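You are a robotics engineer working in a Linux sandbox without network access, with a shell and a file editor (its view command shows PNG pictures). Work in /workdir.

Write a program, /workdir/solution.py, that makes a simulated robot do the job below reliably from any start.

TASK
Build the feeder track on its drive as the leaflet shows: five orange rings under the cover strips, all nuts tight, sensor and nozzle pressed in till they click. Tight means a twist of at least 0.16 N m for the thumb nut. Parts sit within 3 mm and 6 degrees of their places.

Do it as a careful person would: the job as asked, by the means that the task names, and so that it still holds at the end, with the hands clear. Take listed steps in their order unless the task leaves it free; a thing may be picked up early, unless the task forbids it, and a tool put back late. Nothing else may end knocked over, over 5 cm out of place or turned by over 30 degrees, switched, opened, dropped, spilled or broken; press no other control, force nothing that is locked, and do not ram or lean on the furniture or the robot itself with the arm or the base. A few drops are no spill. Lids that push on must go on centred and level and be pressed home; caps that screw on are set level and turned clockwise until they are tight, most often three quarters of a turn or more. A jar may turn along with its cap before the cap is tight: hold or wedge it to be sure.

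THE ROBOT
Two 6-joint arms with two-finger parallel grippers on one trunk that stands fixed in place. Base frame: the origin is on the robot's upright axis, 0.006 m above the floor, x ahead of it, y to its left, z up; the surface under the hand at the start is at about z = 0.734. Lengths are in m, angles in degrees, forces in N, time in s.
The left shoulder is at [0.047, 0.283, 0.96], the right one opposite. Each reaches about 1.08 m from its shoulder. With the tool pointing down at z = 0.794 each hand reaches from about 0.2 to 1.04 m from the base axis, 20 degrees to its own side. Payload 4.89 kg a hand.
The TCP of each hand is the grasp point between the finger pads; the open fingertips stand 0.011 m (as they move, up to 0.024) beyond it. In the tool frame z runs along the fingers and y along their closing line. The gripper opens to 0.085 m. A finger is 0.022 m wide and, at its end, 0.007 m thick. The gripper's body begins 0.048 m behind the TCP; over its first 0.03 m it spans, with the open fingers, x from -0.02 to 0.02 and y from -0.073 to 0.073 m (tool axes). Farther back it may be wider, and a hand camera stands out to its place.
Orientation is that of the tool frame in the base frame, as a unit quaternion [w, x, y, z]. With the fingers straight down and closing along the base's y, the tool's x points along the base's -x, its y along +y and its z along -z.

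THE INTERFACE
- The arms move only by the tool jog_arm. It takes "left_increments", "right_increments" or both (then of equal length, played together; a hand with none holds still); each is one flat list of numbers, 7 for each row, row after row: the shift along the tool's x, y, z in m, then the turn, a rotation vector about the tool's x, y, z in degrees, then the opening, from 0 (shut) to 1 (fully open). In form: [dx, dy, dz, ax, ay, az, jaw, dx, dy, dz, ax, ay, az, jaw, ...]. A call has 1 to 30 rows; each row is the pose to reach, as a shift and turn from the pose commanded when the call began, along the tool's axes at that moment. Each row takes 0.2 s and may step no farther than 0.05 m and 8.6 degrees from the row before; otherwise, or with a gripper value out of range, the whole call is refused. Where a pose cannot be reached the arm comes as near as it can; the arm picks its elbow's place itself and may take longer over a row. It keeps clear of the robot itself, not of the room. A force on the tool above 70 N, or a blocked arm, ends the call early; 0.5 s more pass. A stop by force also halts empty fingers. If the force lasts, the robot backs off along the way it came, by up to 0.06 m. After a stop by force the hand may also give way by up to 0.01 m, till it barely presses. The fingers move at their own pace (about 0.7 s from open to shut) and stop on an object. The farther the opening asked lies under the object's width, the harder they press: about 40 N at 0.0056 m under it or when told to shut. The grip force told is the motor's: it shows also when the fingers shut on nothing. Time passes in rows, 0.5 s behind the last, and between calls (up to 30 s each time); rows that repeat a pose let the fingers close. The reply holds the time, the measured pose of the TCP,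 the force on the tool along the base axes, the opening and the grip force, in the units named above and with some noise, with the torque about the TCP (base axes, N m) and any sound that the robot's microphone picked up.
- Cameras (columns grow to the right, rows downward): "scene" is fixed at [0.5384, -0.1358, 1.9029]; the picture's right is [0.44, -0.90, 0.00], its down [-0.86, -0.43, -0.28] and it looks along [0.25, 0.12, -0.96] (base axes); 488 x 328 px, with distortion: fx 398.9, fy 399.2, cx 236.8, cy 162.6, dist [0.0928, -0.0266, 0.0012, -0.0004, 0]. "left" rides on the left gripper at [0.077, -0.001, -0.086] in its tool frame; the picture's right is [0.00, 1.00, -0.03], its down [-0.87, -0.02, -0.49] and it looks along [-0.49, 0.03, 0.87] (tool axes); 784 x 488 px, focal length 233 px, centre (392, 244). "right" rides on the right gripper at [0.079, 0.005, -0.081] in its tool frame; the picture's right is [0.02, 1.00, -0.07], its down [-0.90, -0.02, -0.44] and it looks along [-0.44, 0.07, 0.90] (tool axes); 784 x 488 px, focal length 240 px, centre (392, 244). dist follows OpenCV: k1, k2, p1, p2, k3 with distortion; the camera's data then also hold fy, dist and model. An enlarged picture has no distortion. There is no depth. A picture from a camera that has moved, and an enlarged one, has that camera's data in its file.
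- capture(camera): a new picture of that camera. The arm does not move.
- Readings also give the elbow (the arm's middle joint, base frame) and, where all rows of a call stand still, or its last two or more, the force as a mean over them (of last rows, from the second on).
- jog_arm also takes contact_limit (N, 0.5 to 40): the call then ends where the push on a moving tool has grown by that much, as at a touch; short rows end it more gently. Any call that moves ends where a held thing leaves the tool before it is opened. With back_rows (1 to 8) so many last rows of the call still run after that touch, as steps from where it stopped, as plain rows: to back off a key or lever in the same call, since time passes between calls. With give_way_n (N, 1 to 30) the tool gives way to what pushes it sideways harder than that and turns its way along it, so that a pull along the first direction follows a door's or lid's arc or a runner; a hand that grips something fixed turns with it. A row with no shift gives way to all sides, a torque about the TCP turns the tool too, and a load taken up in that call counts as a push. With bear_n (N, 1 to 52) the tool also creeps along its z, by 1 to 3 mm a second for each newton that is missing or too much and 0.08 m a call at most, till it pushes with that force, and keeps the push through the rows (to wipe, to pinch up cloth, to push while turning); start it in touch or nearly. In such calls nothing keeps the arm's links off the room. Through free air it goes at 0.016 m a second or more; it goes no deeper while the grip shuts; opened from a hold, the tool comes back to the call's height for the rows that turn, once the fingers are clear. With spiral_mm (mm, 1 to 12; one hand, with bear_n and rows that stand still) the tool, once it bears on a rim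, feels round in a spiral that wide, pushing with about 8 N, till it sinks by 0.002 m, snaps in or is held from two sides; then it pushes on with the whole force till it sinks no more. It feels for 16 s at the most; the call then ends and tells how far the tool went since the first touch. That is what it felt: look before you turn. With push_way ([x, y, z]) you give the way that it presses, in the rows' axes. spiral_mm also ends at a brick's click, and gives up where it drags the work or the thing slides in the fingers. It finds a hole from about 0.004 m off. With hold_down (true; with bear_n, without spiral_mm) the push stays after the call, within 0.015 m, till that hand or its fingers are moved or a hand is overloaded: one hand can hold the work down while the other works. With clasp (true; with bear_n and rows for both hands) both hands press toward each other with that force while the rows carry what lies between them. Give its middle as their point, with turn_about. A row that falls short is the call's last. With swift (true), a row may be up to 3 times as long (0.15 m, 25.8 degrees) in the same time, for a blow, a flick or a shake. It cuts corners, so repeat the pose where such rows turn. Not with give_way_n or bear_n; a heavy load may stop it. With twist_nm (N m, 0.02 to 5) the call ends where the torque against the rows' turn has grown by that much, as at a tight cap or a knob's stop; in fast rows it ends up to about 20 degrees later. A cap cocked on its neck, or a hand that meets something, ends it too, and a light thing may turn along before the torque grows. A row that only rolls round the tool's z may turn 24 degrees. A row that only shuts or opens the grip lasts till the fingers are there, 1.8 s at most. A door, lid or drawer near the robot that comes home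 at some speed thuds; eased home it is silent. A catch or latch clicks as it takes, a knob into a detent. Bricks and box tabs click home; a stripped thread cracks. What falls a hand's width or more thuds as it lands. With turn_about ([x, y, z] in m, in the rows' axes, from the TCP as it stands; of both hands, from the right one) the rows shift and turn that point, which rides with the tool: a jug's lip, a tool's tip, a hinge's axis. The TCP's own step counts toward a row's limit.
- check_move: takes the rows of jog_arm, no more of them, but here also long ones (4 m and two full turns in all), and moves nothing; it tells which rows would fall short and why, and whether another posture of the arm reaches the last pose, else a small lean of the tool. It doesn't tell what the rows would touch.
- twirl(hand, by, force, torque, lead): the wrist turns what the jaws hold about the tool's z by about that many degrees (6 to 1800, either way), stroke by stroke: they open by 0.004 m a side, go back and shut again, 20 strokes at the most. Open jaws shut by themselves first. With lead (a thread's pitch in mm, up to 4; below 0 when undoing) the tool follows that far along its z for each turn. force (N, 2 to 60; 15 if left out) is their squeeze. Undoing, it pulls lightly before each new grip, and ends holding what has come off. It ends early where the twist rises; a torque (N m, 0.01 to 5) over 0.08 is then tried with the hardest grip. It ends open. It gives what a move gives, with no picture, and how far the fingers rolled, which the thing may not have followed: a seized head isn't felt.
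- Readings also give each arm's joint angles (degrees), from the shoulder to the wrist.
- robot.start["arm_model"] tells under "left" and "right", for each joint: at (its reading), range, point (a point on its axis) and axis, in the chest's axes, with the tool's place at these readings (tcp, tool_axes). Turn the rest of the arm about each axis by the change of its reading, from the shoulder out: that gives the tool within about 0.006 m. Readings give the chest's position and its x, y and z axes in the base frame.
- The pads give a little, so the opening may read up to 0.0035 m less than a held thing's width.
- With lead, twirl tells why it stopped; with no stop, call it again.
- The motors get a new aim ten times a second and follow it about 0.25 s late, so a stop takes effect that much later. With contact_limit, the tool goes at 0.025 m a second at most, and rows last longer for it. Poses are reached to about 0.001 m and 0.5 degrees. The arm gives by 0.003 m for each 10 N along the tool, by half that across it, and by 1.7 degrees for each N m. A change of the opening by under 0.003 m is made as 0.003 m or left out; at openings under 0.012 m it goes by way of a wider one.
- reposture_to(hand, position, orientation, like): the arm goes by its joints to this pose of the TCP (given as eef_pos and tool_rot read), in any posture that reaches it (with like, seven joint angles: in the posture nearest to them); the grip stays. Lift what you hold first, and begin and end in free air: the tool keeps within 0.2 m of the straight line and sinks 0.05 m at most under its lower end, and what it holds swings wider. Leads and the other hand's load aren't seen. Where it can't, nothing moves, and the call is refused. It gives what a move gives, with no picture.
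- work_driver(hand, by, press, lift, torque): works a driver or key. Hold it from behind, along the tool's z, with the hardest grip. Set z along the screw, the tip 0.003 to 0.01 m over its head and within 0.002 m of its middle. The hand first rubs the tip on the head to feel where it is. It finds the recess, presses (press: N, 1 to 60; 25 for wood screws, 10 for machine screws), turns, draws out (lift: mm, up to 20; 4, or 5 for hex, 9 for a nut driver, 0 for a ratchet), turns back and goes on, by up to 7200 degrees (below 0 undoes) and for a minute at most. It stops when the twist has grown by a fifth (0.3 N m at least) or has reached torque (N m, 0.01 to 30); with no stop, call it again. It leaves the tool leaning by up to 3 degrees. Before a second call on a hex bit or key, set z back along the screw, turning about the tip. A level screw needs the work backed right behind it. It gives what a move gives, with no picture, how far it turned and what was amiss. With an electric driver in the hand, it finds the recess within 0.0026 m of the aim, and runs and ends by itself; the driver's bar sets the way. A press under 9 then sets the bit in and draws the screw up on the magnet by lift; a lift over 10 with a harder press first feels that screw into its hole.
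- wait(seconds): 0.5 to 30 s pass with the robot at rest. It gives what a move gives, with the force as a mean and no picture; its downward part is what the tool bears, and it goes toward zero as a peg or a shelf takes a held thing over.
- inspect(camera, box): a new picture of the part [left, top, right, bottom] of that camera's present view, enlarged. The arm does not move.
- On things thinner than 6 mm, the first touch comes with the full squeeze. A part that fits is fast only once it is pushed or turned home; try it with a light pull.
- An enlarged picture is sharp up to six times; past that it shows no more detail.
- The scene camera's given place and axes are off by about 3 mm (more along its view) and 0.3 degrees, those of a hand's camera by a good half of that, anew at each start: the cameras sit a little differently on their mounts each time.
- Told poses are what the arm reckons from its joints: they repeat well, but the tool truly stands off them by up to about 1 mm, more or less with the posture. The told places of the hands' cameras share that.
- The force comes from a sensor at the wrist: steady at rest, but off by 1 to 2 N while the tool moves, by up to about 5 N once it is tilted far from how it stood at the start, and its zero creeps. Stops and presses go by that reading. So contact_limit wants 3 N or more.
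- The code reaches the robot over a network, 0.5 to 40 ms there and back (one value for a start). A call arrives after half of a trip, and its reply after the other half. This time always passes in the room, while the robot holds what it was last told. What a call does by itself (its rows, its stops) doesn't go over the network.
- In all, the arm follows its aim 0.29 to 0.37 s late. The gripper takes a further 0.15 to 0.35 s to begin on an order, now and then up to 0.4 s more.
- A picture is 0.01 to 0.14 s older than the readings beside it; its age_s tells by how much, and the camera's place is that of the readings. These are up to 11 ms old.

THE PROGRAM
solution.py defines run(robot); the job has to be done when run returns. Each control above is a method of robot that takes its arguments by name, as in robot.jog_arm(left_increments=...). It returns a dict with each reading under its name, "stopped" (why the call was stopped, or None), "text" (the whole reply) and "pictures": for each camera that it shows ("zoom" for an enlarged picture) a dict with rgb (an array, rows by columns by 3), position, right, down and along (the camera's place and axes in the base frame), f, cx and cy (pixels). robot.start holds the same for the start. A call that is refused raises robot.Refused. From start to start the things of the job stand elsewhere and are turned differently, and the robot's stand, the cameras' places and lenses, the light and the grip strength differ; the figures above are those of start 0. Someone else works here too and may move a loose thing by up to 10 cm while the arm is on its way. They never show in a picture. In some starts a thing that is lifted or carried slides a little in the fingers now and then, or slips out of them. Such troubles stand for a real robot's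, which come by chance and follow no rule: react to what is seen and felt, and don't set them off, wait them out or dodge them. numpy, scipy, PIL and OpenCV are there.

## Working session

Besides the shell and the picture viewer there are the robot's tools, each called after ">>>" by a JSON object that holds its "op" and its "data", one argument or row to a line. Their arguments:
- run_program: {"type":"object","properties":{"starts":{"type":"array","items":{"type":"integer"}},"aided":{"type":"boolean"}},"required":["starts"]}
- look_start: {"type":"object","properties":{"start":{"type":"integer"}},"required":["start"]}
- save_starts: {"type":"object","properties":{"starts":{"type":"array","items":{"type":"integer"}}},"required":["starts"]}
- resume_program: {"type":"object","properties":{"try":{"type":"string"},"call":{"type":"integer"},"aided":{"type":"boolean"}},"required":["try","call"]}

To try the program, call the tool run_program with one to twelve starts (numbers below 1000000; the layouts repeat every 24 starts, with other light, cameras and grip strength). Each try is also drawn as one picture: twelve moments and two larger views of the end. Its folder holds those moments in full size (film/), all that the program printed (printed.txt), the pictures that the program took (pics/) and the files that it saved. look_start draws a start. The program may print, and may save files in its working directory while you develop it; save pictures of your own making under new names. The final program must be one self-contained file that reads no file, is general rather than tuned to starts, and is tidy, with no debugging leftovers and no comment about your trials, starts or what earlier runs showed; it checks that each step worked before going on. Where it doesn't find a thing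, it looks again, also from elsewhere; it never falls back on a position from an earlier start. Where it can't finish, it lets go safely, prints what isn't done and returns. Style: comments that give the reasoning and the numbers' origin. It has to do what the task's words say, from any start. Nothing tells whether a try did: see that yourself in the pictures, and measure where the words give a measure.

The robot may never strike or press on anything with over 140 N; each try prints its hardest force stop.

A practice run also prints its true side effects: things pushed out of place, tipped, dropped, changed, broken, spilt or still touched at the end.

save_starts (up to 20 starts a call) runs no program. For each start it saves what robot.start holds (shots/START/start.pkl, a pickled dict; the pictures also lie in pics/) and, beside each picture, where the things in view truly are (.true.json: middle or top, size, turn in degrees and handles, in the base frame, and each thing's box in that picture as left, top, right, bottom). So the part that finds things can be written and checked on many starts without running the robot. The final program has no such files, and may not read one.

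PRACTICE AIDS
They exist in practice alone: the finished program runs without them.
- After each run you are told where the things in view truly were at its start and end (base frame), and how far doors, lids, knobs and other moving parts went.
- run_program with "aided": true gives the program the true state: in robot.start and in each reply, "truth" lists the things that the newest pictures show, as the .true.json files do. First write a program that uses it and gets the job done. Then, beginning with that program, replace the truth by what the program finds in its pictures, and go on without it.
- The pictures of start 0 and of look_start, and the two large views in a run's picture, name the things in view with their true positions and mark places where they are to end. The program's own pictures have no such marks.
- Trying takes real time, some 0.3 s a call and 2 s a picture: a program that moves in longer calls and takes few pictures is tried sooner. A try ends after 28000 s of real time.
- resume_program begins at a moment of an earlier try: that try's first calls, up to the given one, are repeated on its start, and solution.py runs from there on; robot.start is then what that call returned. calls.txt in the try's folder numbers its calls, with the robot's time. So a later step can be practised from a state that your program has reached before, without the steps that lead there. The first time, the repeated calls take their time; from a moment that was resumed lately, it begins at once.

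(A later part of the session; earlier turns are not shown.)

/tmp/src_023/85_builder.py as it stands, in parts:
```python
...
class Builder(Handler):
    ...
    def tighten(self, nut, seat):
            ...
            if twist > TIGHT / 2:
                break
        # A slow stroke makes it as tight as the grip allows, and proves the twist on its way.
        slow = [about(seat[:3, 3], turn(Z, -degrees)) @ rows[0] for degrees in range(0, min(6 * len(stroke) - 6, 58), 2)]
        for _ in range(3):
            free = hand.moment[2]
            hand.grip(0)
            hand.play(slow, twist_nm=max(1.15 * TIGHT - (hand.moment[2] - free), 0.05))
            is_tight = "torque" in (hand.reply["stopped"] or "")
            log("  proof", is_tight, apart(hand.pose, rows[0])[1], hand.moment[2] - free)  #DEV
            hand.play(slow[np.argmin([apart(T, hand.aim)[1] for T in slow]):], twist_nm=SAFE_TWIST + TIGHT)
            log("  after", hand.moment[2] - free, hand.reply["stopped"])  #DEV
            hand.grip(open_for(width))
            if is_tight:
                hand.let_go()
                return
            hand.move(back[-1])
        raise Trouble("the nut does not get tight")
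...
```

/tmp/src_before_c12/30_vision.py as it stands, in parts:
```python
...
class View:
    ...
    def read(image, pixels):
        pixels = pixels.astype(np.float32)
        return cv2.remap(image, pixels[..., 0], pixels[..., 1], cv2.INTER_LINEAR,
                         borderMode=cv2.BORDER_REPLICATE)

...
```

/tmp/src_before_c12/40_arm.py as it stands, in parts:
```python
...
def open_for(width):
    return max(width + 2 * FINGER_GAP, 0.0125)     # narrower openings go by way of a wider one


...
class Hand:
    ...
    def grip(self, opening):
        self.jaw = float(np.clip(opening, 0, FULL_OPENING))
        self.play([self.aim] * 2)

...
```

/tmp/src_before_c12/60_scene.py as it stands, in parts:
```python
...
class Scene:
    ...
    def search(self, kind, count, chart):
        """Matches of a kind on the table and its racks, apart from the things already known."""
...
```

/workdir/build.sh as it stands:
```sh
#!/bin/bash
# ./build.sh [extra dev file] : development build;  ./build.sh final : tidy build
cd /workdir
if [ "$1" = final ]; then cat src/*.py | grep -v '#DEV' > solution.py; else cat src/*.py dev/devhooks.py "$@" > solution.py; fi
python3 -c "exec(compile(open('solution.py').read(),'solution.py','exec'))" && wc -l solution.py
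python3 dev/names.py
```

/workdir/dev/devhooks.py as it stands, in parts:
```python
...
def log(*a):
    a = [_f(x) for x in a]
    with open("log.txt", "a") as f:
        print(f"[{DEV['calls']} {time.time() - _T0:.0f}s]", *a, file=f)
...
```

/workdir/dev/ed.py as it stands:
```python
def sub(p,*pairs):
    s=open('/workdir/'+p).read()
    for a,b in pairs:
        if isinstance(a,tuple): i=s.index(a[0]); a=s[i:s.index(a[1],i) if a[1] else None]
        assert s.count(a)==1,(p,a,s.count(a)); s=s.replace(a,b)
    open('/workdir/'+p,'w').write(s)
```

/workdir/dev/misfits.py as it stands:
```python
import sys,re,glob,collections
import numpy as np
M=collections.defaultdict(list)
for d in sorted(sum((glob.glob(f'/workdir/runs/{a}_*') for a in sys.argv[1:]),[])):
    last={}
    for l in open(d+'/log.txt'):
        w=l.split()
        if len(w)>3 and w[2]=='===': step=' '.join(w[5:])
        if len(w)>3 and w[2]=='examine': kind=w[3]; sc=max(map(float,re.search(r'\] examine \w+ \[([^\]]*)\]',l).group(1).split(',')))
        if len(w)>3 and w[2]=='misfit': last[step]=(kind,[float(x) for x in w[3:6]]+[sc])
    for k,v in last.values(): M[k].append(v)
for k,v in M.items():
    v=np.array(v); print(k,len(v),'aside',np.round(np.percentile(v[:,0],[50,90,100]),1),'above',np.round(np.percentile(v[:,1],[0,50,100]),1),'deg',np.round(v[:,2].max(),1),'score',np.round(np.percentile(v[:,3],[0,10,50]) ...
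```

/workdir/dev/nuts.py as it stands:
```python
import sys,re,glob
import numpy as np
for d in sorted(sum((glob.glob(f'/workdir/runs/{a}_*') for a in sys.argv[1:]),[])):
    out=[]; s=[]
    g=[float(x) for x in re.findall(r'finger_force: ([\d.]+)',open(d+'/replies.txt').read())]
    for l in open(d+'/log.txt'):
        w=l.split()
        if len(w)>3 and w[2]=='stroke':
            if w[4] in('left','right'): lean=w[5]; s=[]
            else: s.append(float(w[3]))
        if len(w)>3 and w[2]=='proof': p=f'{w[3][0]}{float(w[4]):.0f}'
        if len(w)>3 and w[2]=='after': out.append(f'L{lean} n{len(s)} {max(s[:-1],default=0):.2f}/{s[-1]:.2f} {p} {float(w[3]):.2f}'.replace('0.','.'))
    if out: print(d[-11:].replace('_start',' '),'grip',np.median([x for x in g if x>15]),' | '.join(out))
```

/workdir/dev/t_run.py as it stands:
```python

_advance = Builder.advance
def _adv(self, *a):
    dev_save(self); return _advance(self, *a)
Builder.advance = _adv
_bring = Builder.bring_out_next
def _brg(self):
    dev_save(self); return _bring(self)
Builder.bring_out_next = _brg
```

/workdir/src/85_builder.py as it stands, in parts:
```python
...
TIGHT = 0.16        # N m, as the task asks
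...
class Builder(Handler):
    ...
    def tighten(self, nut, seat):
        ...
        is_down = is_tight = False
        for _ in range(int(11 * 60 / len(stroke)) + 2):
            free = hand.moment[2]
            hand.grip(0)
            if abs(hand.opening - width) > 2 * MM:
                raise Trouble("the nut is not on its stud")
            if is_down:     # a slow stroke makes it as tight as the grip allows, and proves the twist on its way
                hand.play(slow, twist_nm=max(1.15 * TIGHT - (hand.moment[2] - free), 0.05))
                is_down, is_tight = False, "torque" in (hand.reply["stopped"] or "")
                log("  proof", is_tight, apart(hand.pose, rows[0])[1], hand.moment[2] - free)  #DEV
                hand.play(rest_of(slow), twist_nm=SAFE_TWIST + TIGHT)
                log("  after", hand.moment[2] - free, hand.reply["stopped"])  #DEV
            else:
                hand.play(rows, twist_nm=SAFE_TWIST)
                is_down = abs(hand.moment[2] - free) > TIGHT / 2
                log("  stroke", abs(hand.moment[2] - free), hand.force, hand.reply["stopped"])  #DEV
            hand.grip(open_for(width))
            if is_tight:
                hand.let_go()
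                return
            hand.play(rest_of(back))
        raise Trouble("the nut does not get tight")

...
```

>>> {"op": "run_program", "data": {
  "starts": [99,100,104,107,112,113,119,102]
}}

```text
start 99: the program ran to its end; ended at 1803 s after 869 calls; force stops 0; side effects: none; picture: runs/042_start99/film.png
truly, at the start (base frame, m): track bed middle [0.992, 0.073, 0.765], turned -96.0 degrees; guide rail middle [0.921, 0.08, 0.766], turned -96.0 degrees; cover strip middle [0.925, -0.169, 0.755], turned 84.0 degrees; guide rail middle [0.875, 0.085, 0.766], turned -96.0 degrees; cover strip middle [0.762, -0.154, 0.755], turned 116.0 degrees; stop block middle [0.729, -0.648, 0.761], turned 123.0 degrees; air block middle [0.962, -0.269, 0.761], turned -16.0 degrees; trial ring middle [0.833, -0.348, 0.763], turned -102.0 degrees; trial ring middle [0.823, -0.393, 0.763], turned -102.0 degrees; trial ring middle [0.813, -0.439, 0.763], turned -102.0 degrees; trial ring middle [0.804, -0.484, 0.763], turned -102.0 degrees; trial ring middle [0.794, -0.529, 0.763], turned -102.0 degrees; queue sensor middle [0.636, -0.364, 0.754], turned 171.0 degrees; blast nozzle middle [0.758, -0.358, 0.754], turned 118.0 degrees; thumb nut middle [1.01, -0.243, 0.755], turned -54.0 degrees; thumb nut middle [0.666, -0.317, 0.755], turned 99.0 degrees
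truly, at the end (base frame, m): track bed middle [0.854, -0.201, 0.825], turned -103.0 degrees; guide rail middle [0.876, -0.206, 0.833], turned 77.0 degrees; cover strip middle [0.835, -0.196, 0.846], turned -103.0 degrees; guide rail middle [0.833, -0.196, 0.833], turned 77.0 degrees; cover strip middle [0.873, -0.205, 0.846], turned 77.0 degrees; stop block middle [0.834, -0.289, 0.836], turned -103.0 degrees; air block middle [0.875, -0.113, 0.836], turned 77.0 degrees; trial ring middle [0.84, -0.263, 0.833], turned -113.0 degrees; trial ring middle [0.847, -0.231, 0.833], turned -114.0 degrees; trial ring middle [0.855, -0.2, 0.833], turned -115.0 degrees; trial ring middle [0.861, -0.169, 0.833], turned -114.0 degrees; trial ring middle [0.868, -0.138, 0.833], turned -114.0 degrees; queue sensor middle [0.834, -0.289, 0.858], turned -173.0 degrees; blast nozzle middle [0.875, -0.113, 0.856], turned 8.0 degrees; thumb nut middle [0.865, -0.253, 0.849], turned 10.0 degrees; thumb nut middle [0.887, -0.159, 0.849], turned -32.0 degrees
The feeder track is built.

start 100: the program ran to its end; ended at 1882 s after 905 calls; force stops 0; side effects: none; picture: runs/042_start100/film.png
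truly, at the start (base frame, m): track bed middle [1.008, 0.333, 0.754], turned 93.0 degrees; guide rail middle [0.946, 0.292, 0.755], turned 99.0 degrees; cover strip middle [0.68, 0.098, 0.746], turned 81.0 degrees; guide rail middle [0.9, 0.298, 0.755], turned 102.0 degrees; cover strip middle [0.743, 0.295, 0.754], turned 166.0 degrees; stop block middle [0.655, -0.369, 0.753], turned -103.0 degrees; air block middle [0.932, -0.107, 0.753], turned 124.0 degrees; trial ring middle [0.772, -0.278, 0.754], turned 92.0 degrees; trial ring middle [0.767, -0.333, 0.754], turned 92.0 degrees; trial ring middle [0.778, -0.38, 0.754], turned 85.0 degrees; trial ring middle [0.763, -0.425, 0.754], turned 91.0 degrees; trial ring middle [0.782, -0.476, 0.754], turned 82.0 degrees; queue sensor middle [0.606, -0.516, 0.745], turned -139.0 degrees; blast nozzle middle [0.597, -0.365, 0.745], turned 117.0 degrees; thumb nut middle [0.647, -0.232, 0.746], turned -98.0 degrees; thumb nut middle [0.73, 0.071, 0.746], turned -17.0 degrees
truly, at the end (base frame, m): track bed middle [0.805, -0.057, 0.824], turned 88.0 degrees; guide rail middle [0.78, -0.056, 0.833], turned -93.0 degrees; cover strip middle [0.828, -0.058, 0.848], turned 88.0 degrees; guide rail middle [0.83, -0.058, 0.833], turned -92.0 degrees; cover strip middle [0.783, -0.056, 0.848], turned -92.0 degrees; stop block middle [0.801, -0.158, 0.836], turned -92.0 degrees; air block middle [0.809, 0.043, 0.836], turned -92.0 degrees; trial ring middle [0.803, -0.129, 0.832], turned 87.0 degrees; trial ring middle [0.805, -0.094, 0.832], turned 86.0 degrees; trial ring middle [0.805, -0.059, 0.832], turned 88.0 degrees; trial ring middle [0.806, -0.023, 0.832], turned 88.0 degrees; trial ring middle [0.808,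 0.012, 0.832], turned 84.0 degrees; queue sensor middle [0.801, -0.158, 0.86], turned -162.0 degrees; blast nozzle middle [0.809, 0.043, 0.858], turned 147.0 degrees; thumb nut middle [0.832, -0.004, 0.85], turned 76.0 degrees; thumb nut middle [0.828, -0.111, 0.85], turned -40.0 degrees
stop block: the part was not where it had been
The feeder track is built.

start 104: the program ran to its end; ended at 1728 s after 853 calls; force stops 0; side effects: none; picture: runs/042_start104/film.png
truly, at the start (base frame, m): track bed middle [0.829, 0.608, 0.752], turned 102.0 degrees; guide rail middle [0.757, 0.585, 0.752], turned 111.0 degrees; cover strip middle [0.714, 0.389, 0.736], turned 18.0 degrees; guide rail middle [0.699, 0.589, 0.752], turned 111.0 degrees; cover strip middle [0.532, 0.551, 0.743], turned -82.0 degrees; stop block middle [0.963, -0.168, 0.749], turned 35.0 degrees; air block middle [0.902, -0.033, 0.749], turned 76.0 degrees; trial ring middle [0.804, 0.062, 0.751], turned 105.0 degrees; trial ring middle [0.825, 0.009, 0.751], turned 132.0 degrees; trial ring middle [0.848, -0.029, 0.751], turned 117.0 degrees; trial ring middle [0.871, -0.072, 0.751], turned -69.0 degrees; trial ring middle [0.889, -0.12, 0.751], turned -75.0 degrees; queue sensor middle [0.921, 0.193, 0.742], turned 120.0 degrees; blast nozzle middle [0.907, 0.311, 0.742], turned -24.0 degrees; thumb nut middle [0.761, -0.109, 0.742], turned 154.0 degrees; thumb nut middle [0.63, 0.225, 0.742], turned -5.0 degrees
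truly, at the end (base frame, m): track bed middle [0.789, 0.268, 0.814], turned 105.0 degrees; guide rail middle [0.811, 0.273, 0.822], turned -75.0 degrees; cover strip middle [0.81, 0.273, 0.835], turned 105.0 degrees; guide rail middle [0.767, 0.262, 0.822], turned -75.0 degrees; cover strip middle [0.77, 0.262, 0.835], turned -75.0 degrees; stop block middle [0.813, 0.179, 0.825], turned 105.0 degrees; air block middle [0.766, 0.357, 0.825], turned 105.0 degrees; trial ring middle [0.806, 0.204, 0.821], turned 119.0 degrees; trial ring middle [0.797, 0.236, 0.821], turned 143.0 degrees; trial ring middle [0.789, 0.268, 0.821], turned 136.0 degrees; trial ring middle [0.78, 0.298, 0.821], turned -112.0 degrees; trial ring middle [0.773, 0.33, 0.821], turned -62.0 degrees; queue sensor middle [0.813, 0.179, 0.847], turned 45.0 degrees; blast nozzle middle [0.766, 0.357, 0.845], turned 25.0 degrees; thumb nut middle [0.78, 0.214, 0.838], turned 1.0 degrees; thumb nut middle [0.824, 0.226, 0.838], turned -163.0 degrees
The feeder track is built.

start 107: the program ran to its end; ended at 2065 s after 922 calls; force stops 0; side effects: none; picture: runs/042_start107/film.png
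truly, at the start (base frame, m): track bed middle [1.01, 0.229, 0.759], turned 100.0 degrees; guide rail middle [0.939, 0.2, 0.759], turned 99.0 degrees; cover strip middle [0.675, 0.263, 0.75], turned 71.0 degrees; guide rail middle [0.903, 0.214, 0.759], turned 93.0 degrees; cover strip middle [0.82, 0.18, 0.764], turned 133.0 degrees; stop block middle [0.766, -0.011, 0.756], turned 41.0 degrees; air block middle [0.62, -0.378, 0.756], turned -47.0 degrees; trial ring middle [0.835, -0.254, 0.758], turned -114.0 degrees; trial ring middle [0.83, -0.311, 0.758], turned 83.0 degrees; trial ring middle [0.818, -0.366, 0.758], turned 100.0 degrees; trial ring middle [0.816, -0.412, 0.758], turned -83.0 degrees; trial ring middle [0.811, -0.467, 0.758], turned 88.0 degrees; queue sensor middle [0.737, -0.258, 0.749], turned -123.0 degrees; blast nozzle middle [1.015, -0.399, 0.749], turned 90.0 degrees; thumb nut middle [0.632, -0.318, 0.749], turned 8.0 degrees; thumb nut middle [0.68, -0.474, 0.749], turned -41.0 degrees
truly, at the end (base frame, m): track bed middle [0.847, -0.05, 0.822], turned 87.0 degrees; guide rail middle [0.871, -0.051, 0.83], turned 87.0 degrees; cover strip middle [0.827, -0.049, 0.843], turned -93.0 degrees; guide rail middle [0.824, -0.049, 0.83], turned -93.0 degrees; cover strip middle [0.869, -0.051, 0.843], turned 87.0 degrees; stop block middle [0.843, -0.143, 0.832], turned -93.0 degrees; air block middle [0.852, 0.042, 0.832], turned 87.0 degrees; trial ring middle [0.844, -0.116, 0.829], turned -130.0 degrees; trial ring middle [0.846, -0.083, 0.829], turned 86.0 degrees; trial ring middle [0.847, -0.051, 0.829], turned 95.0 degrees; trial ring middle [0.849, -0.018, 0.829], turned -89.0 degrees; trial ring middle [0.851, 0.014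, 0.829], turned 87.0 degrees; queue sensor middle [0.843, -0.143, 0.855], turned 27.0 degrees; blast nozzle middle [0.852, 0.042, 0.853], turned -143.0 degrees; thumb nut middle [0.872, -0.002, 0.846], turned 115.0 degrees; thumb nut middle [0.822, -0.098, 0.846], turned -40.0 degrees
cover strip 2: a part slipped out of the fingers
cover strip 2: a part slipped out of the fingers
nozzle: a part slipped out of the fingers
The feeder track is built.

start 112: the program ran to its end; ended at 1620 s after 838 calls; force stops 0; side effects: none; picture: runs/042_start112/film.png
truly, at the start (base frame, m): track bed middle [0.989, -0.156, 0.758], turned 56.0 degrees; guide rail middle [0.943, -0.129, 0.759], turned 55.0 degrees; cover strip middle [0.749, -0.141, 0.754], turned -1.0 degrees; guide rail middle [0.904, -0.109, 0.759], turned 58.0 degrees; cover strip middle [0.645, -0.373, 0.75], turned 65.0 degrees; stop block middle [0.874, -0.472, 0.756], turned -147.0 degrees; air block middle [0.788, -0.703, 0.756], turned -34.0 degrees; trial ring middle [0.591, -0.565, 0.759], turned 66.0 degrees; trial ring middle [0.574, -0.608, 0.759], turned 47.0 degrees; trial ring middle [0.548, -0.657, 0.759], turned 66.0 degrees; trial ring middle [0.535, -0.701, 0.759], turned 72.0 degrees; trial ring middle [0.508, -0.744, 0.759], turned -117.0 degrees; queue sensor middle [0.805, -0.507, 0.749], turned -131.0 degrees; blast nozzle middle [0.578, -0.812, 0.749], turned 61.0 degrees; thumb nut middle [0.497, -0.647, 0.75], turned -50.0 degrees; thumb nut middle [0.687, -0.844, 0.75], turned -119.0 degrees
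truly, at the end (base frame, m): track bed middle [0.756, -0.397, 0.819], turned 58.0 degrees; guide rail middle [0.737, -0.386, 0.827], turned 59.0 degrees; cover strip middle [0.739, -0.387, 0.84], turned -122.0 degrees; guide rail middle [0.775, -0.409, 0.827], turned 59.0 degrees; cover strip middle [0.773, -0.408, 0.84], turned 58.0 degrees; stop block middle [0.709, -0.473, 0.83], turned -121.0 degrees; air block middle [0.803, -0.321, 0.83], turned 59.0 degrees; trial ring middle [0.723, -0.45, 0.826], turned 32.0 degrees; trial ring middle [0.739, -0.425, 0.826], turned -105.0 degrees; trial ring middle [0.755, -0.398, 0.826], turned -86.0 degrees; trial ring middle [0.772, -0.371, 0.826], turned -72.0 degrees; trial ring middle [0.789, -0.343, 0.826], turned 96.0 degrees; queue sensor middle [0.709, -0.473, 0.851], turned 98.0 degrees; blast nozzle middle [0.803, -0.321, 0.849], turned 99.0 degrees; thumb nut middle [0.712, -0.426, 0.842], turned 106.0 degrees; thumb nut middle [0.762, -0.346, 0.842], turned 31.0 degrees
air block: a part slipped out of the fingers
The feeder track is built.

start 113: the program ran to its end; ended at 1921 s after 911 calls; force stops 0; side effects: none; picture: runs/042_start113/film.png
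truly, at the start (base frame, m): track bed middle [1.013, 0.054, 0.766], turned 120.0 degrees; guide rail middle [0.925, 0.048, 0.767], turned 106.0 degrees; cover strip middle [0.806, -0.096, 0.765], turned -54.0 degrees; guide rail middle [0.87, 0.04, 0.767], turned -66.0 degrees; cover strip middle [0.752, 0.075, 0.764], turned 56.0 degrees; stop block middle [1.029, -0.201, 0.764], turned 1.0 degrees; air block middle [0.961, -0.469, 0.764], turned 155.0 degrees; trial ring middle [0.735, -0.435, 0.766], turned 71.0 degrees; trial ring middle [0.733, -0.485, 0.766], turned -71.0 degrees; trial ring middle [0.723, -0.535, 0.766], turned -104.0 degrees; trial ring middle [0.705, -0.589, 0.766], turned 84.0 degrees; trial ring middle [0.7, -0.639, 0.766], turned -112.0 degrees; queue sensor middle [0.597, -0.637, 0.757], turned 151.0 degrees; blast nozzle middle [0.933, -0.699, 0.757], turned 72.0 degrees; thumb nut middle [0.663, -0.271, 0.758], turned -128.0 degrees; thumb nut middle [0.705, -0.361, 0.758], turned 87.0 degrees
truly, at the end (base frame, m): track bed middle [0.842, -0.275, 0.83], turned -103.0 degrees; guide rail middle [0.82, -0.27, 0.838], turned -103.0 degrees; cover strip middle [0.863, -0.28, 0.851], turned 77.0 degrees; guide rail middle [0.864, -0.28, 0.838], turned 77.0 degrees; cover strip middle [0.823, -0.271, 0.851], turned -104.0 degrees; stop block middle [0.821, -0.365, 0.841], turned -103.0 degrees; air block middle [0.863, -0.186, 0.841], turned -103.0 degrees; trial ring middle [0.828, -0.339, 0.837], turned 57.0 degrees; trial ring middle [0.835, -0.308, 0.837], turned -84.0 degrees; trial ring middle [0.842, -0.276, 0.837], turned -116.0 degrees; trial ring middle [0.849, -0.245, 0.837], turned 72.0 degrees; trial ring middle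 [0.857, -0.214, 0.837], turned 112.0 degrees; queue sensor middle [0.821, -0.365, 0.863], turned -164.0 degrees; blast nozzle middle [0.863, -0.186, 0.861], turned 17.0 degrees; thumb nut middle [0.876, -0.233, 0.854], turned 112.0 degrees; thumb nut middle [0.853, -0.328, 0.854], turned -27.0 degrees
cover strip 1: something is in the hand's way
sensor: a part slipped out of the fingers
The feeder track is built.

start 119: the program ran to its end; ended at 1853 s after 886 calls; force stops 0; side effects: none; picture: runs/042_start119/film.png
truly, at the start (base frame, m): track bed middle [1.031, 0.167, 0.756], turned 72.0 degrees; guide rail middle [0.962, 0.192, 0.757], turned 71.0 degrees; cover strip middle [0.822, 0.164, 0.756], turned 73.0 degrees; guide rail middle [0.895, 0.213, 0.757], turned 76.0 degrees; cover strip middle [0.734, 0.195, 0.748], turned -88.0 degrees; stop block middle [0.721, -0.209, 0.754], turned -119.0 degrees; air block middle [0.542, -0.403, 0.754], turned -72.0 degrees; trial ring middle [0.729, -0.273, 0.757], turned 41.0 degrees; trial ring middle [0.724, -0.325, 0.757], turned 80.0 degrees; trial ring middle [0.718, -0.377, 0.757], turned 158.0 degrees; trial ring middle [0.703, -0.425, 0.757], turned 85.0 degrees; trial ring middle [0.698, -0.48, 0.757], turned -23.0 degrees; queue sensor middle [0.89, -0.234, 0.747], turned 167.0 degrees; blast nozzle middle [0.935, -0.378, 0.746], turned -117.0 degrees; thumb nut middle [0.658, -0.115, 0.747], turned -4.0 degrees; thumb nut middle [0.867, -0.596, 0.747], turned 67.0 degrees
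truly, at the end (base frame, m): track bed middle [0.818, -0.092, 0.82], turned 78.0 degrees; guide rail middle [0.796, -0.087, 0.829], turned 78.0 degrees; cover strip middle [0.838, -0.096, 0.842], turned 78.0 degrees; guide rail middle [0.84, -0.097, 0.829], turned -102.0 degrees; cover strip middle [0.797, -0.087, 0.842], turned -103.0 degrees; stop block middle [0.798, -0.184, 0.831], turned -102.0 degrees; air block middle [0.838, 0.0, 0.831], turned 77.0 degrees; trial ring middle [0.803, -0.157, 0.828], turned 30.0 degrees; trial ring middle [0.811, -0.125, 0.828], turned 70.0 degrees; trial ring middle [0.818, -0.092, 0.828], turned 149.0 degrees; trial ring middle [0.825, -0.059, 0.828], turned 75.0 degrees; trial ring middle [0.832, -0.027, 0.828], turned -33.0 degrees; queue sensor middle [0.798, -0.184, 0.854], turned 17.0 degrees; blast nozzle middle [0.838, 0.0, 0.852], turned 43.0 degrees; thumb nut middle [0.83, -0.146, 0.845], turned 176.0 degrees; thumb nut middle [0.806, -0.038, 0.845], turned -116.0 degrees
thumb nut 2: a part slipped out of the fingers
The feeder track is built.

start 102: the program ran to its end; ended at 2418 s after 1110 calls; force stops 0; side effects: none; picture: runs/042_start102/film.png
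truly, at the start (base frame, m): track bed middle [0.903, 0.412, 0.76], turned -78.0 degrees; guide rail middle [0.819, 0.381, 0.761], turned -76.0 degrees; cover strip middle [0.654, 0.478, 0.76], turned -38.0 degrees; guide rail middle [0.753, 0.406, 0.761], turned -99.0 degrees; cover strip middle [0.653, 0.271, 0.755], turned 41.0 degrees; stop block middle [0.754, -0.121, 0.758], turned 6.0 degrees; air block middle [1.028, -0.31, 0.758], turned -164.0 degrees; trial ring middle [0.901, -0.065, 0.761], turned 107.0 degrees; trial ring middle [0.902, -0.117, 0.761], turned -98.0 degrees; trial ring middle [0.906, -0.171, 0.761], turned -105.0 degrees; trial ring middle [0.914, -0.225, 0.761], turned 103.0 degrees; trial ring middle [0.913, -0.279, 0.761], turned 89.0 degrees; queue sensor middle [0.754, -0.049, 0.751], turned -69.0 degrees; blast nozzle middle [0.967, 0.102, 0.751], turned 82.0 degrees; thumb nut middle [0.745, 0.004, 0.752], turned 77.0 degrees; thumb nut middle [0.823, -0.285, 0.752], turned 55.0 degrees
truly, at the end (base frame, m): track bed middle [0.875, 0.111, 0.822], turned -81.0 degrees; guide rail middle [0.897, 0.115, 0.831], turned -81.0 degrees; cover strip middle [0.855, 0.108, 0.844], turned -81.0 degrees; guide rail middle [0.852, 0.107, 0.831], turned 99.0 degrees; cover strip middle [0.895, 0.115, 0.844], turned 99.0 degrees; stop block middle [0.889, 0.021, 0.833], turned 99.0 degrees; air block middle [0.86, 0.201, 0.833], turned -81.0 degrees; trial ring middle [0.88, 0.079, 0.83], turned 170.0 degrees; trial ring middle [0.885, 0.048, 0.83], turned -85.0 degrees; trial ring middle [0.875, 0.111, 0.83], turned -94.0 degrees; trial ring middle [0.869, 0.143, 0.83], turned 109.0 degrees; trial ring middle [0.864, 0.174, 0.83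], turned -117.0 degrees; queue sensor middle [0.889, 0.021, 0.855], turned 39.0 degrees; blast nozzle middle [0.86, 0.2, 0.853], turned -130.0 degrees; thumb nut middle [0.904, 0.067, 0.846], turned -159.0 degrees; thumb nut middle [0.845, 0.155, 0.846], turned -136.0 degrees
making room: a part slipped out of the fingers
bed: the left arm stopped on its way: stopped in row 5 (left hand): the held thing left the tool; the commanded pose is now the measured one
While letting go: a part slipped out of the fingers
ring 5: a part slipped out of the fingers
The feeder track is built.
```

```bash
cd /workdir; cat > dev/checks.py <<'E'
import glob,re,sys,collections,numpy as np
d=collections.defaultdict(list)
for f in sorted(glob.glob(f'/workdir/runs/{sys.argv[1]}_start*/log.txt')):
    for l in open(f):
        m=re.search(r'\[(\d+) .*  check ([a-z ]+?)(?: \d)? (\S+) (\S+) (\S+) (\S+)$',l)
        if m:
            s,a,b,c=map(float,m.groups()[2:]); d[m.group(2)].append((s,np.hypot(a,b),c,s<.7 or np.hypot(a,b)>1.5 or c>3))
for k,v in d.items():
    v=np.array(v); print(k,len(v),'alarms',int(v[:,3].sum()),'score',np.round(np.percentile(v[:,0],[0,5,50]),2),'off',np.round(np.percentile(v[:,1],[50,95,100]),2),'deg',np.round(np.percentile(v[:,2],[50,95,100]),1))
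E
python3 dev/checks.py 042; python3 dev/misfits.py 042; python3 dev/nuts.py 042 | tail -12; grep -h "TROUBLE\|shove\|DROP\|flat\|eased" runs/042_start*/log.txt | cut -c1-170
```

```text
rail 128 alarms 0 score [0.84 0.86 0.9 ] off [0.42 0.85 0.98] deg [0.5 1.6 1.8]
stop block 104 alarms 1 score [0.59 0.95 1.04] off [0.37 0.96 1.25] deg [0.6 1.3 1.5]
ring 120 alarms 2 score [0.89 0.97 1.01] off [0.56 1.08 1.54] deg [0.5 1.3 4.4]
air block 48 alarms 0 score [0.84 0.97 1.01] off [0.58 1.07 1.21] deg [0.6 1.2 2.2]
cover strip 24 alarms 0 score [0.89 0.91 1.01] off [0.37 0.55 0.78] deg [0.4 2.4 2.7]
thumb nut 112 alarms 0 score [0.88 0.92 0.95] off [0.37 0.69 1.  ] deg [1.2 2.  2.8]
nozzle 8 alarms 0 score [0.87 0.97 1.17] off [0.49 0.94 1.03] deg [0.8 2.4 2.7]
bed 8 aside [0.8 1.2 1.2] above [-0.8  0.5  0.7] deg 0.3 score [0.83 0.87 0.9 ]
rail 16 aside [0.3 0.8 0.9] above [-1.3 -0.   0.2] deg 0.3 score [0.87 0.88 0.89]
stop 8 aside [0.5 0.8 1. ] above [-0.5  0.1  0.7] deg 0.3 score [0.88 0.89 0.91]
ring 40 aside [0.6 1.  1.2] above [-1.   0.   0.4] deg 0.0 score [0.89 0.91 0.93]
air 8 aside [0.4 0.8 1.1] above [-0.2  0.1  0.7] deg 0.7 score [0.85 0.86 0.87]
strip 16 aside [0.5 0.9 1.1] above [-1.4 -0.2  0.5] deg 0.6 score [0.84 0.86 0.9 ]
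nut 32 aside [0.3 0.6 0.8] above [-0.4  0.2  0.9] deg 0.0 score [0.84 0.86 0.86]
nozzle 8 aside [0.5 0.8 1.2] above [-0.2  0.1  0.4] deg 0.0 score [0.83 0.84 0.85]
sensor 8 aside [0.2 0.5 0.5] above [-0.3 -0.   0.2] deg 0.0 score [0.76 0.76 0.78]
42 100 grip 46.7 L0 n7 .03/.30 T1 .18 | L0 n7 .03/.21 T4 .15 | L0 n7 .04/.22 T1 .19 | L0 n7 .04/.23 T1 .19
42 102 grip 39.7 L14 n2 .06/.09 F54 .08 | L14 n3 .09/.11 F54 .04 | L14 n5 .11/.12 F54 .08 | L14 n6 .12/.10 F54 .02 | L14 n11 .12/.10 F54 .03 | L14 n12 .12/.09 F54 .08 | L14 n13 .12/.10 F54 .08 | L14 n14 .12/.24 T1 .23 | L0 n8 .04/.23 T1 .15 | L0 n8 .05/.19 T2 .11 | L0 n8 .04/.14 T1 .11
42 104 grip 40.7 L0 n7 .03/.18 T1 .10 | L0 n7 .02/.23 T1 .15 | L0 n7 .04/.25 T1 .17 | L0 n7 .05/.16 T0 .16
42 107 grip 44.7 L0 n7 .02/.22 T0 .16 | L8 n14 .05/.20 T0 .20 | L0 n7 .02/.23 T1 .19 | L0 n7 .04/.22 T0 .21
42 112 grip 47.7 L0 n7 .04/.21 T0 .20 | L0 n7 .02/.24 T0 .17 | L0 n7 .01/.11 T0 .20 | L0 n7 .03/.22 T1 .15
42 113 grip 45.7 L0 n7 .04/.22 T1 .19 | L0 n7 .04/.18 T1 .20 | L0 n7 .03/.21 T1 .13 | L0 n7 .03/.23 T2 .20
42 119 grip 35.7 L0 n6 .04/.22 T1 .14 | L0 n6 .02/.20 T2 .19 | L0 n6 .04/.20 T0 .21 | L0 n6 .04/.23 T1 .23
042 99 grip 38.7 L0 n6 .04/.22 T2 .17 | L0 n6 .02/.17 T1 .18 | L0 n6 .04/.26 T0 .17 | L0 n6 .03/.22 T1 .15
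[69 384s] shove bed [-0.0899 -0.0044  0.    ] 0.0026 20.0 ['rail', 'rail']
[105 461s] shove bed [-0.0899 -0.0044  0.    ] 0.0059 20.0 []
[211 634s] TROUBLE the part was not where it had been
[449 1069s] eased [-0.4 -1.1  0.8] None
[78 367s] DROP stopped in row 5 (left hand): the held thing left the tool; the commanded pose is now the measured one [0.9477 0.1137 0.8397]
[78 367s] TROUBLE a part slipped out of the fingers
[117 441s] TROUBLE the left arm stopped on its way: stopped in row 5 (left hand): the held thing left the tool; the commanded pose is now the measured one
[118 445s] DROP None [0.8824 0.4013 0.7962]
[493 1077s] DROP stopped in row 9 (right hand): the held thing left the tool; the commanded pose is now the measured one [ 0.774  -0.0429  0.7862]
[493 1077s] TROUBLE a part slipped out of the fingers
[414 946s] DROP stopped in row 6 (left hand): the held thing left the tool; the commanded pose is now the measured one [0.6746 0.2625 0.7691]
[414 946s] TROUBLE a part slipped out of the fingers
[434 975s] DROP stopped in row 13 (left hand): the held thing left the tool; the commanded pose is now the measured one [0.7481 0.103  0.8652]
[434 975s] TROUBLE a part slipped out of the fingers
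[819 2096s] DROP stopped in row 5 (right hand): the held thing left the tool; the commanded pose is now the measured one [0.7278 0.0374 0.8121]
[819 2096s] TROUBLE a part slipped out of the fingers
[343 908s] DROP stopped in row 7 (right hand): the held thing left the tool; the commanded pose is now the measured one [ 0.8075 -0.5538  0.8268]
[343 908s] TROUBLE a part slipped out of the fingers
[68 411s] shove bed [-0.078 -0.045  0.   ] 0.0008 34.3136 ['rail', 'rail']
[431 1111s] TROUBLE something is in the hand's way
[853 2248s] DROP stopped in row 18 (right hand): the held thing left the tool; the commanded pose is now the measured one [ 0.7542 -0.4236  0.8758]
[853 2248s] TROUBLE a part slipped out of the fingers
[68 392s] shove bed [-0.0855  0.0281  0.    ] 0.0 35.0 ['rail', 'rail']
[104 480s] shove bed [-0.0856  0.0279  0.    ] 0.0027 35.0 []
[549 1372s] DROP stopped in row 6 (right hand): the held thing left the tool; the commanded pose is now the measured one [ 0.6151 -0.4041  0.7675]
[549 1372s] TROUBLE a part slipped out of the fingers
[85 431s] shove bed [-0.0895  0.0097  0.    ] 0.0 30.4061 ['rail', 'rail']
[121 531s] shove bed [-0.0895  0.0096  0.    ] 0.0 30.4061 []
```

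```bash
cd /workdir; awk '/step 12 thumb nut 1/{f=1} /step 13/{f=0} f' runs/042_start102/log.txt | grep -v check | cut -c1-130 | sed -n 8,60p; dev/lg 042_start113 420 440 | cut -c1-150;  dev/rp 042_start113 428 431 | cut -c1-420
```

```text
[664 1372s]   down 5.4259 [ 0.7  0.5 -0.2] True
[665 1374s]   down 5.4259 [-0.4  0.4  1. ] True
[665 1374s] lowered 5.4259 [-0.32 -0.01] [-1.3 -0.2  2.7]
[667 1375s] === step 12 thumb nut 1
[671 1380s] examine nut [0.8629] [-0.2 -0.5  0.5] tilt 1.5 
[671 1381s] misfit 0.3713 5.5307 0.0
[671 1381s] stroke 162 left 14
[679 1395s]   stroke 0.06 [-1.2 -0.6  2.6] None
[683 1407s]   stroke 0.09 [-2.4  0.6  3.1] None
[687 1421s]   proof False 54.0483 0.09
[688 1423s]   after 0.08 None
[692 1434s]   stroke 0.11 [-4.4  0.8  4.2] None
[696 1447s]   proof False 54.363 0.06
[697 1448s]   after 0.04 None
[701 1459s]   stroke 0.06 [-4.2  0.7  4. ] None
[705 1472s]   stroke 0.12 [-5.   0.2  3.2] None
[709 1484s]   proof False 54.1639 0.08
[710 1485s]   after 0.08 None
[714 1496s]   stroke 0.1 [-6.7  0.5  3.1] None
[718 1508s]   proof False 54.0485 0.05
[719 1509s]   after 0.02 None
[723 1521s]   stroke 0.08 [-3.5  0.   4.4] None
[727 1535s]   stroke 0.08 [-5.1  0.9  3.6] None
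[731 1550s]   stroke 0.08 [-4.2  1.1  2.4] None
[735 1566s]   stroke 0.08 [-3.8  1.3  3.7] None
[739 1581s]   stroke 0.1 [-4.2  0.6  3.1] None
[743 1598s]   proof False 53.9204 0.06
[744 1600s]   after 0.03 None
[748 1614s]   stroke 0.09 [-5.7  0.7  3.4] None
[752 1630s]   proof False 53.9065 0.08
[753 1632s]   after 0.08 None
[757 1646s]   stroke 0.1 [-4.4  0.3  1.5] None
[761 1661s]   proof False 54.2625 0.1
[762 1663s]   after 0.08 None
[766 1704s]   stroke 0.24 [-5.5 -1.8  3.3] None
[770 1725s]   proof True 0.521 -0.09
[771 1754s]   after 0.23 None
[773 1758s] === step 12 thumb nut 1
[777 1763s] examine nut [0.8627] [-0.3 -0.2  0.3] tilt 1.7 
[777 1763s] misfit 0.4504 0.2623 0.0
[781 1770s] === step 3 stop block
[787 1781s] examine stop [0.9023] [-0.6  0.8  0.6] tilt 0.2 
[787 1781s] misfit 0.4566 0.3103 0.0356
420  hover 0.904
423  gripped 0.0003 0.0028 0.0027 [-0.2 -0.3 0. ] [-0.26 0.05 0.08][0.12 0.34 -0.13]
428  track 0.8485 [0.27 -0.06 0.07][-0. 0. 0.32]
429  ARRIVAL [0.0039, 0.7405]
430  load SLID 0.7492 0.3544 [1.34 0.04 2.2 ] [-0.9 21.1 -0.4]
431  TROUBLE something is in the hand's way
433  put down 0.0009 [869.45 25.09 763.47][-0. 0. -98.96]
435  === step 10 cover strip 1
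439  examine strip [0.8888] [-0.2 0.8 -1. ] tilt 0.2
439  plan right True 6.0355 6.0 6.0044
429 {} | 867.5; right: [0.8705,-0.2823,0.8996]; q: [0.006,-0.616,0.788,0.001]; F: [1.4,-0.1,5.5]; M: [0.38,-0.17,-0.09]; w: 0.0028; g: 40.8
431 {'contact_limit': 6} | 870.1; right: [0.8663,-0.2906,0.8865]; q: [0.143,-0.606,0.775,0.106]; F: [-0.4,-0.2,-1.3]; M: [0.05,-0.04,-0.01]; w: 0.0028; g: 40.9
```

```bash
cd /workdir; dev/rp 042_start102 754 773 | cut -c1-260; grep -n "^770 " runs/042_start102/replies.txt | cut -c1-700
```

```text
754 {} | 1574.1; left: [0.8985,0.0664,0.8694]; q: [0.121,-0.033,0.992,0.004]; F: [-0.5,-0.5,1.3]; M: [0.07,-0.06,0.02]; w: 0.028; g: 0.1
755 {} | 1577.1; left: [0.9017,0.0617,0.869]; q: [0.108,-0.478,0.87,0.057]; F: [-0.8,-0.7,2.6]; M: [-0.02,-0.03,-0.05]; w: 0.028; g: 0.0
756 {} | 1578.7; left: [0.9013,0.0621,0.869]; q: [0.108,-0.478,0.87,0.057]; F: [-3.0,1.2,2.7]; M: [-0.04,0.0,-0.06]; w: 0.0211; g: 39.6
757 {'twist_nm': 0.35} | 1584.7; left: [0.9051,0.0722,0.8687]; q: [0.078,0.753,0.647,-0.092]; F: [-4.4,0.3,1.5]; M: [0.1,-0.19,0.05]; w: 0.0211; g: 39.6
758 {} | 1586.1; left: [0.9056,0.0721,0.8685]; q: [0.078,0.753,0.647,-0.092]; F: [-1.0,-0.7,0.1]; M: [0.11,-0.14,0.05]; w: 0.0275; g: 0.1
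759 {} | 1592.5; left: [0.9019,0.0618,0.8696]; q: [0.108,-0.475,0.871,0.056]; F: [-1.2,-0.6,2.4]; M: [0.0,-0.1,-0.07]; w: 0.0275; g: 0.1
760 {} | 1594.2; left: [0.9012,0.0623,0.8697]; q: [0.107,-0.479,0.869,0.058]; F: [-3.7,1.0,2.9]; M: [-0.02,-0.02,-0.06]; w: 0.0211; g: 39.6
761 {'twist_nm': np.float64(0.174)} | 1600.8; left: [0.8986,0.0664,0.8696]; q: [0.123,-0.03,0.992,0.003]; F: [-1.0,-0.3,4.3]; M: [0.09,-0.12,0.03]; w: 0.0211; g: 39.4
762 {'twist_nm': 0.51} | 1602.0; left: [0.8986,0.0664,0.8696]; q: [0.123,-0.03,0.992,0.003]; F: [-0.8,0.2,4.6]; M: [0.01,-0.09,0.01]; w: 0.0211; g: 39.8
763 {} | 1603.2; left: [0.8988,0.0665,0.8686]; q: [0.123,-0.03,0.992,0.003]; F: [-1.1,-0.9,1.4]; M: [0.08,-0.12,0.02]; w: 0.028; g: 0.0
764 {} | 1606.2; left: [0.9016,0.0613,0.8691]; q: [0.108,-0.479,0.869,0.058]; F: [-0.7,-0.2,2.3]; M: [-0.06,-0.06,-0.04]; w: 0.028; g: 0.0
765 {} | 1607.6; left: [0.9011,0.0618,0.8691]; q: [0.108,-0.48,0.869,0.059]; F: [-3.2,0.9,2.2]; M: [0.02,-0.04,-0.03]; w: 0.0211; g: 40.0
766 {'twist_nm': 0.35} | 1616.4; left: [0.9052,0.0725,0.8688]; q: [0.079,0.749,0.651,-0.094]; F: [-5.5,-1.8,3.3]; M: [0.07,-0.06,0.2]; w: 0.0211; g: 39.8
767 {} | 1618.6; left: [0.9052,0.0725,0.8688]; q: [0.079,0.75,0.65,-0.094]; F: [-1.6,-1.0,-0.4]; M: [0.12,-0.2,0.06]; w: 0.028; g: 0.0
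768 {} | 1625.0; left: [0.9015,0.0612,0.8698]; q: [0.108,-0.479,0.869,0.058]; F: [-1.3,-0.3,2.8]; M: [-0.03,-0.11,-0.07]; w: 0.028; g: 0.1
769 {} | 1626.8; left: [0.901,0.0616,0.8697]; q: [0.108,-0.478,0.87,0.059]; F: [-3.4,0.9,3.2]; M: [-0.01,0.01,-0.03]; w: 0.0211; g: 40.2
770 {'twist_nm': np.float64(0.144)} | 1627.8; left: [0.901,0.0616,0.8697]; q: [0.107,-0.475,0.871,0.06]; F: [-1.4,-0.2,2.8]; M: [0.0,-0.03,-0.16]; w: 0.0211; g: 39.9; stopped in row 3: the torque grew by the amount asked
771 {'twist_nm': 0.51} | 1634.4; left: [0.8983,0.0664,0.8683]; q: [0.124,-0.036,0.992,0.004]; F: [-0.6,-0.6,1.3]; M: [-0.1,-0.1,0.16]; w: 0.0211; g: 39.9
772 {} | 1635.8; left: [0.8983,0.0664,0.8683]; q: [0.124,-0.035,0.992,0.004]; F: [-0.6,-0.4,1.1]; M: [0.03,-0.07,0.01]; w: 0.0275; g: 0.1
773 {} | 1637.6; left: [0.8989,0.0663,0.9019]; q: [0.124,-0.035,0.992,0.004]; F: [-0.9,-0.3,1.2]; M: [0.04,-0.11,-0.01]; w: 0.0275; g: 0.0
549:770 jog_arm {'twist_nm': np.float64(0.144)} | time: 1627.8; left_eef_pos: [0.901, 0.0616, 0.8697]; left_tool_rot: [0.107, -0.475, 0.871, 0.06]; left_contact_force: [-1.4, -0.2, 2.8]; left_moment: [0.0, -0.03, -0.16]; left_grip_width: 0.0211; left_finger_force: 39.9; left joints allow a turn about the tool's z of: [250.0, -100.0]; stopped in row 3 (left hand): the torque grew by the amount asked; the commanded pose is now the measured one
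```

```bash
cd /workdir; python3 - <<'E'
exec(open('/workdir/dev/ed.py').read())
sub('src/85_builder.py',
("""                is_down, is_tight = False, "torque" in (hand.reply["stopped"] or "")
""","""                is_tight = "torque" in (hand.reply["stopped"] or "")
"""),
("""                is_down = abs(hand.moment[2] - free) > TIGHT / 2
""",""),
("""            hand.grip(open_for(width))
            if is_tight:
""","""            twist = hand.moment[2]
            hand.grip(open_for(width))
            is_down = twist - hand.moment[2] > TIGHT / 2
            if is_tight:
"""))
E
./build.sh dev/t_run.py dev/guard.py; grep -h -B1 -A1 "twist_nm': 0.35" runs/042_start99/replies.txt | grep -o "right_moment: [^;]*\|left_moment: [^;]*" | sed -n 13,21p
```

```text
2537 solution.py
right_moment: [-0.05, 0.1, -0.01]
right_moment: [-0.01, 0.1, -0.02]
right_moment: [-0.02, 0.07, 0.0]
right_moment: [-0.04, 0.09, 0.0]
right_moment: [-0.08, 0.06, 0.22]
right_moment: [-0.07, 0.08, 0.03]
right_moment: [-0.03, 0.04, 0.03]
right_moment: [-0.01, 0.04, 0.03]
right_moment: [0.02, 0.06, 0.03]
```

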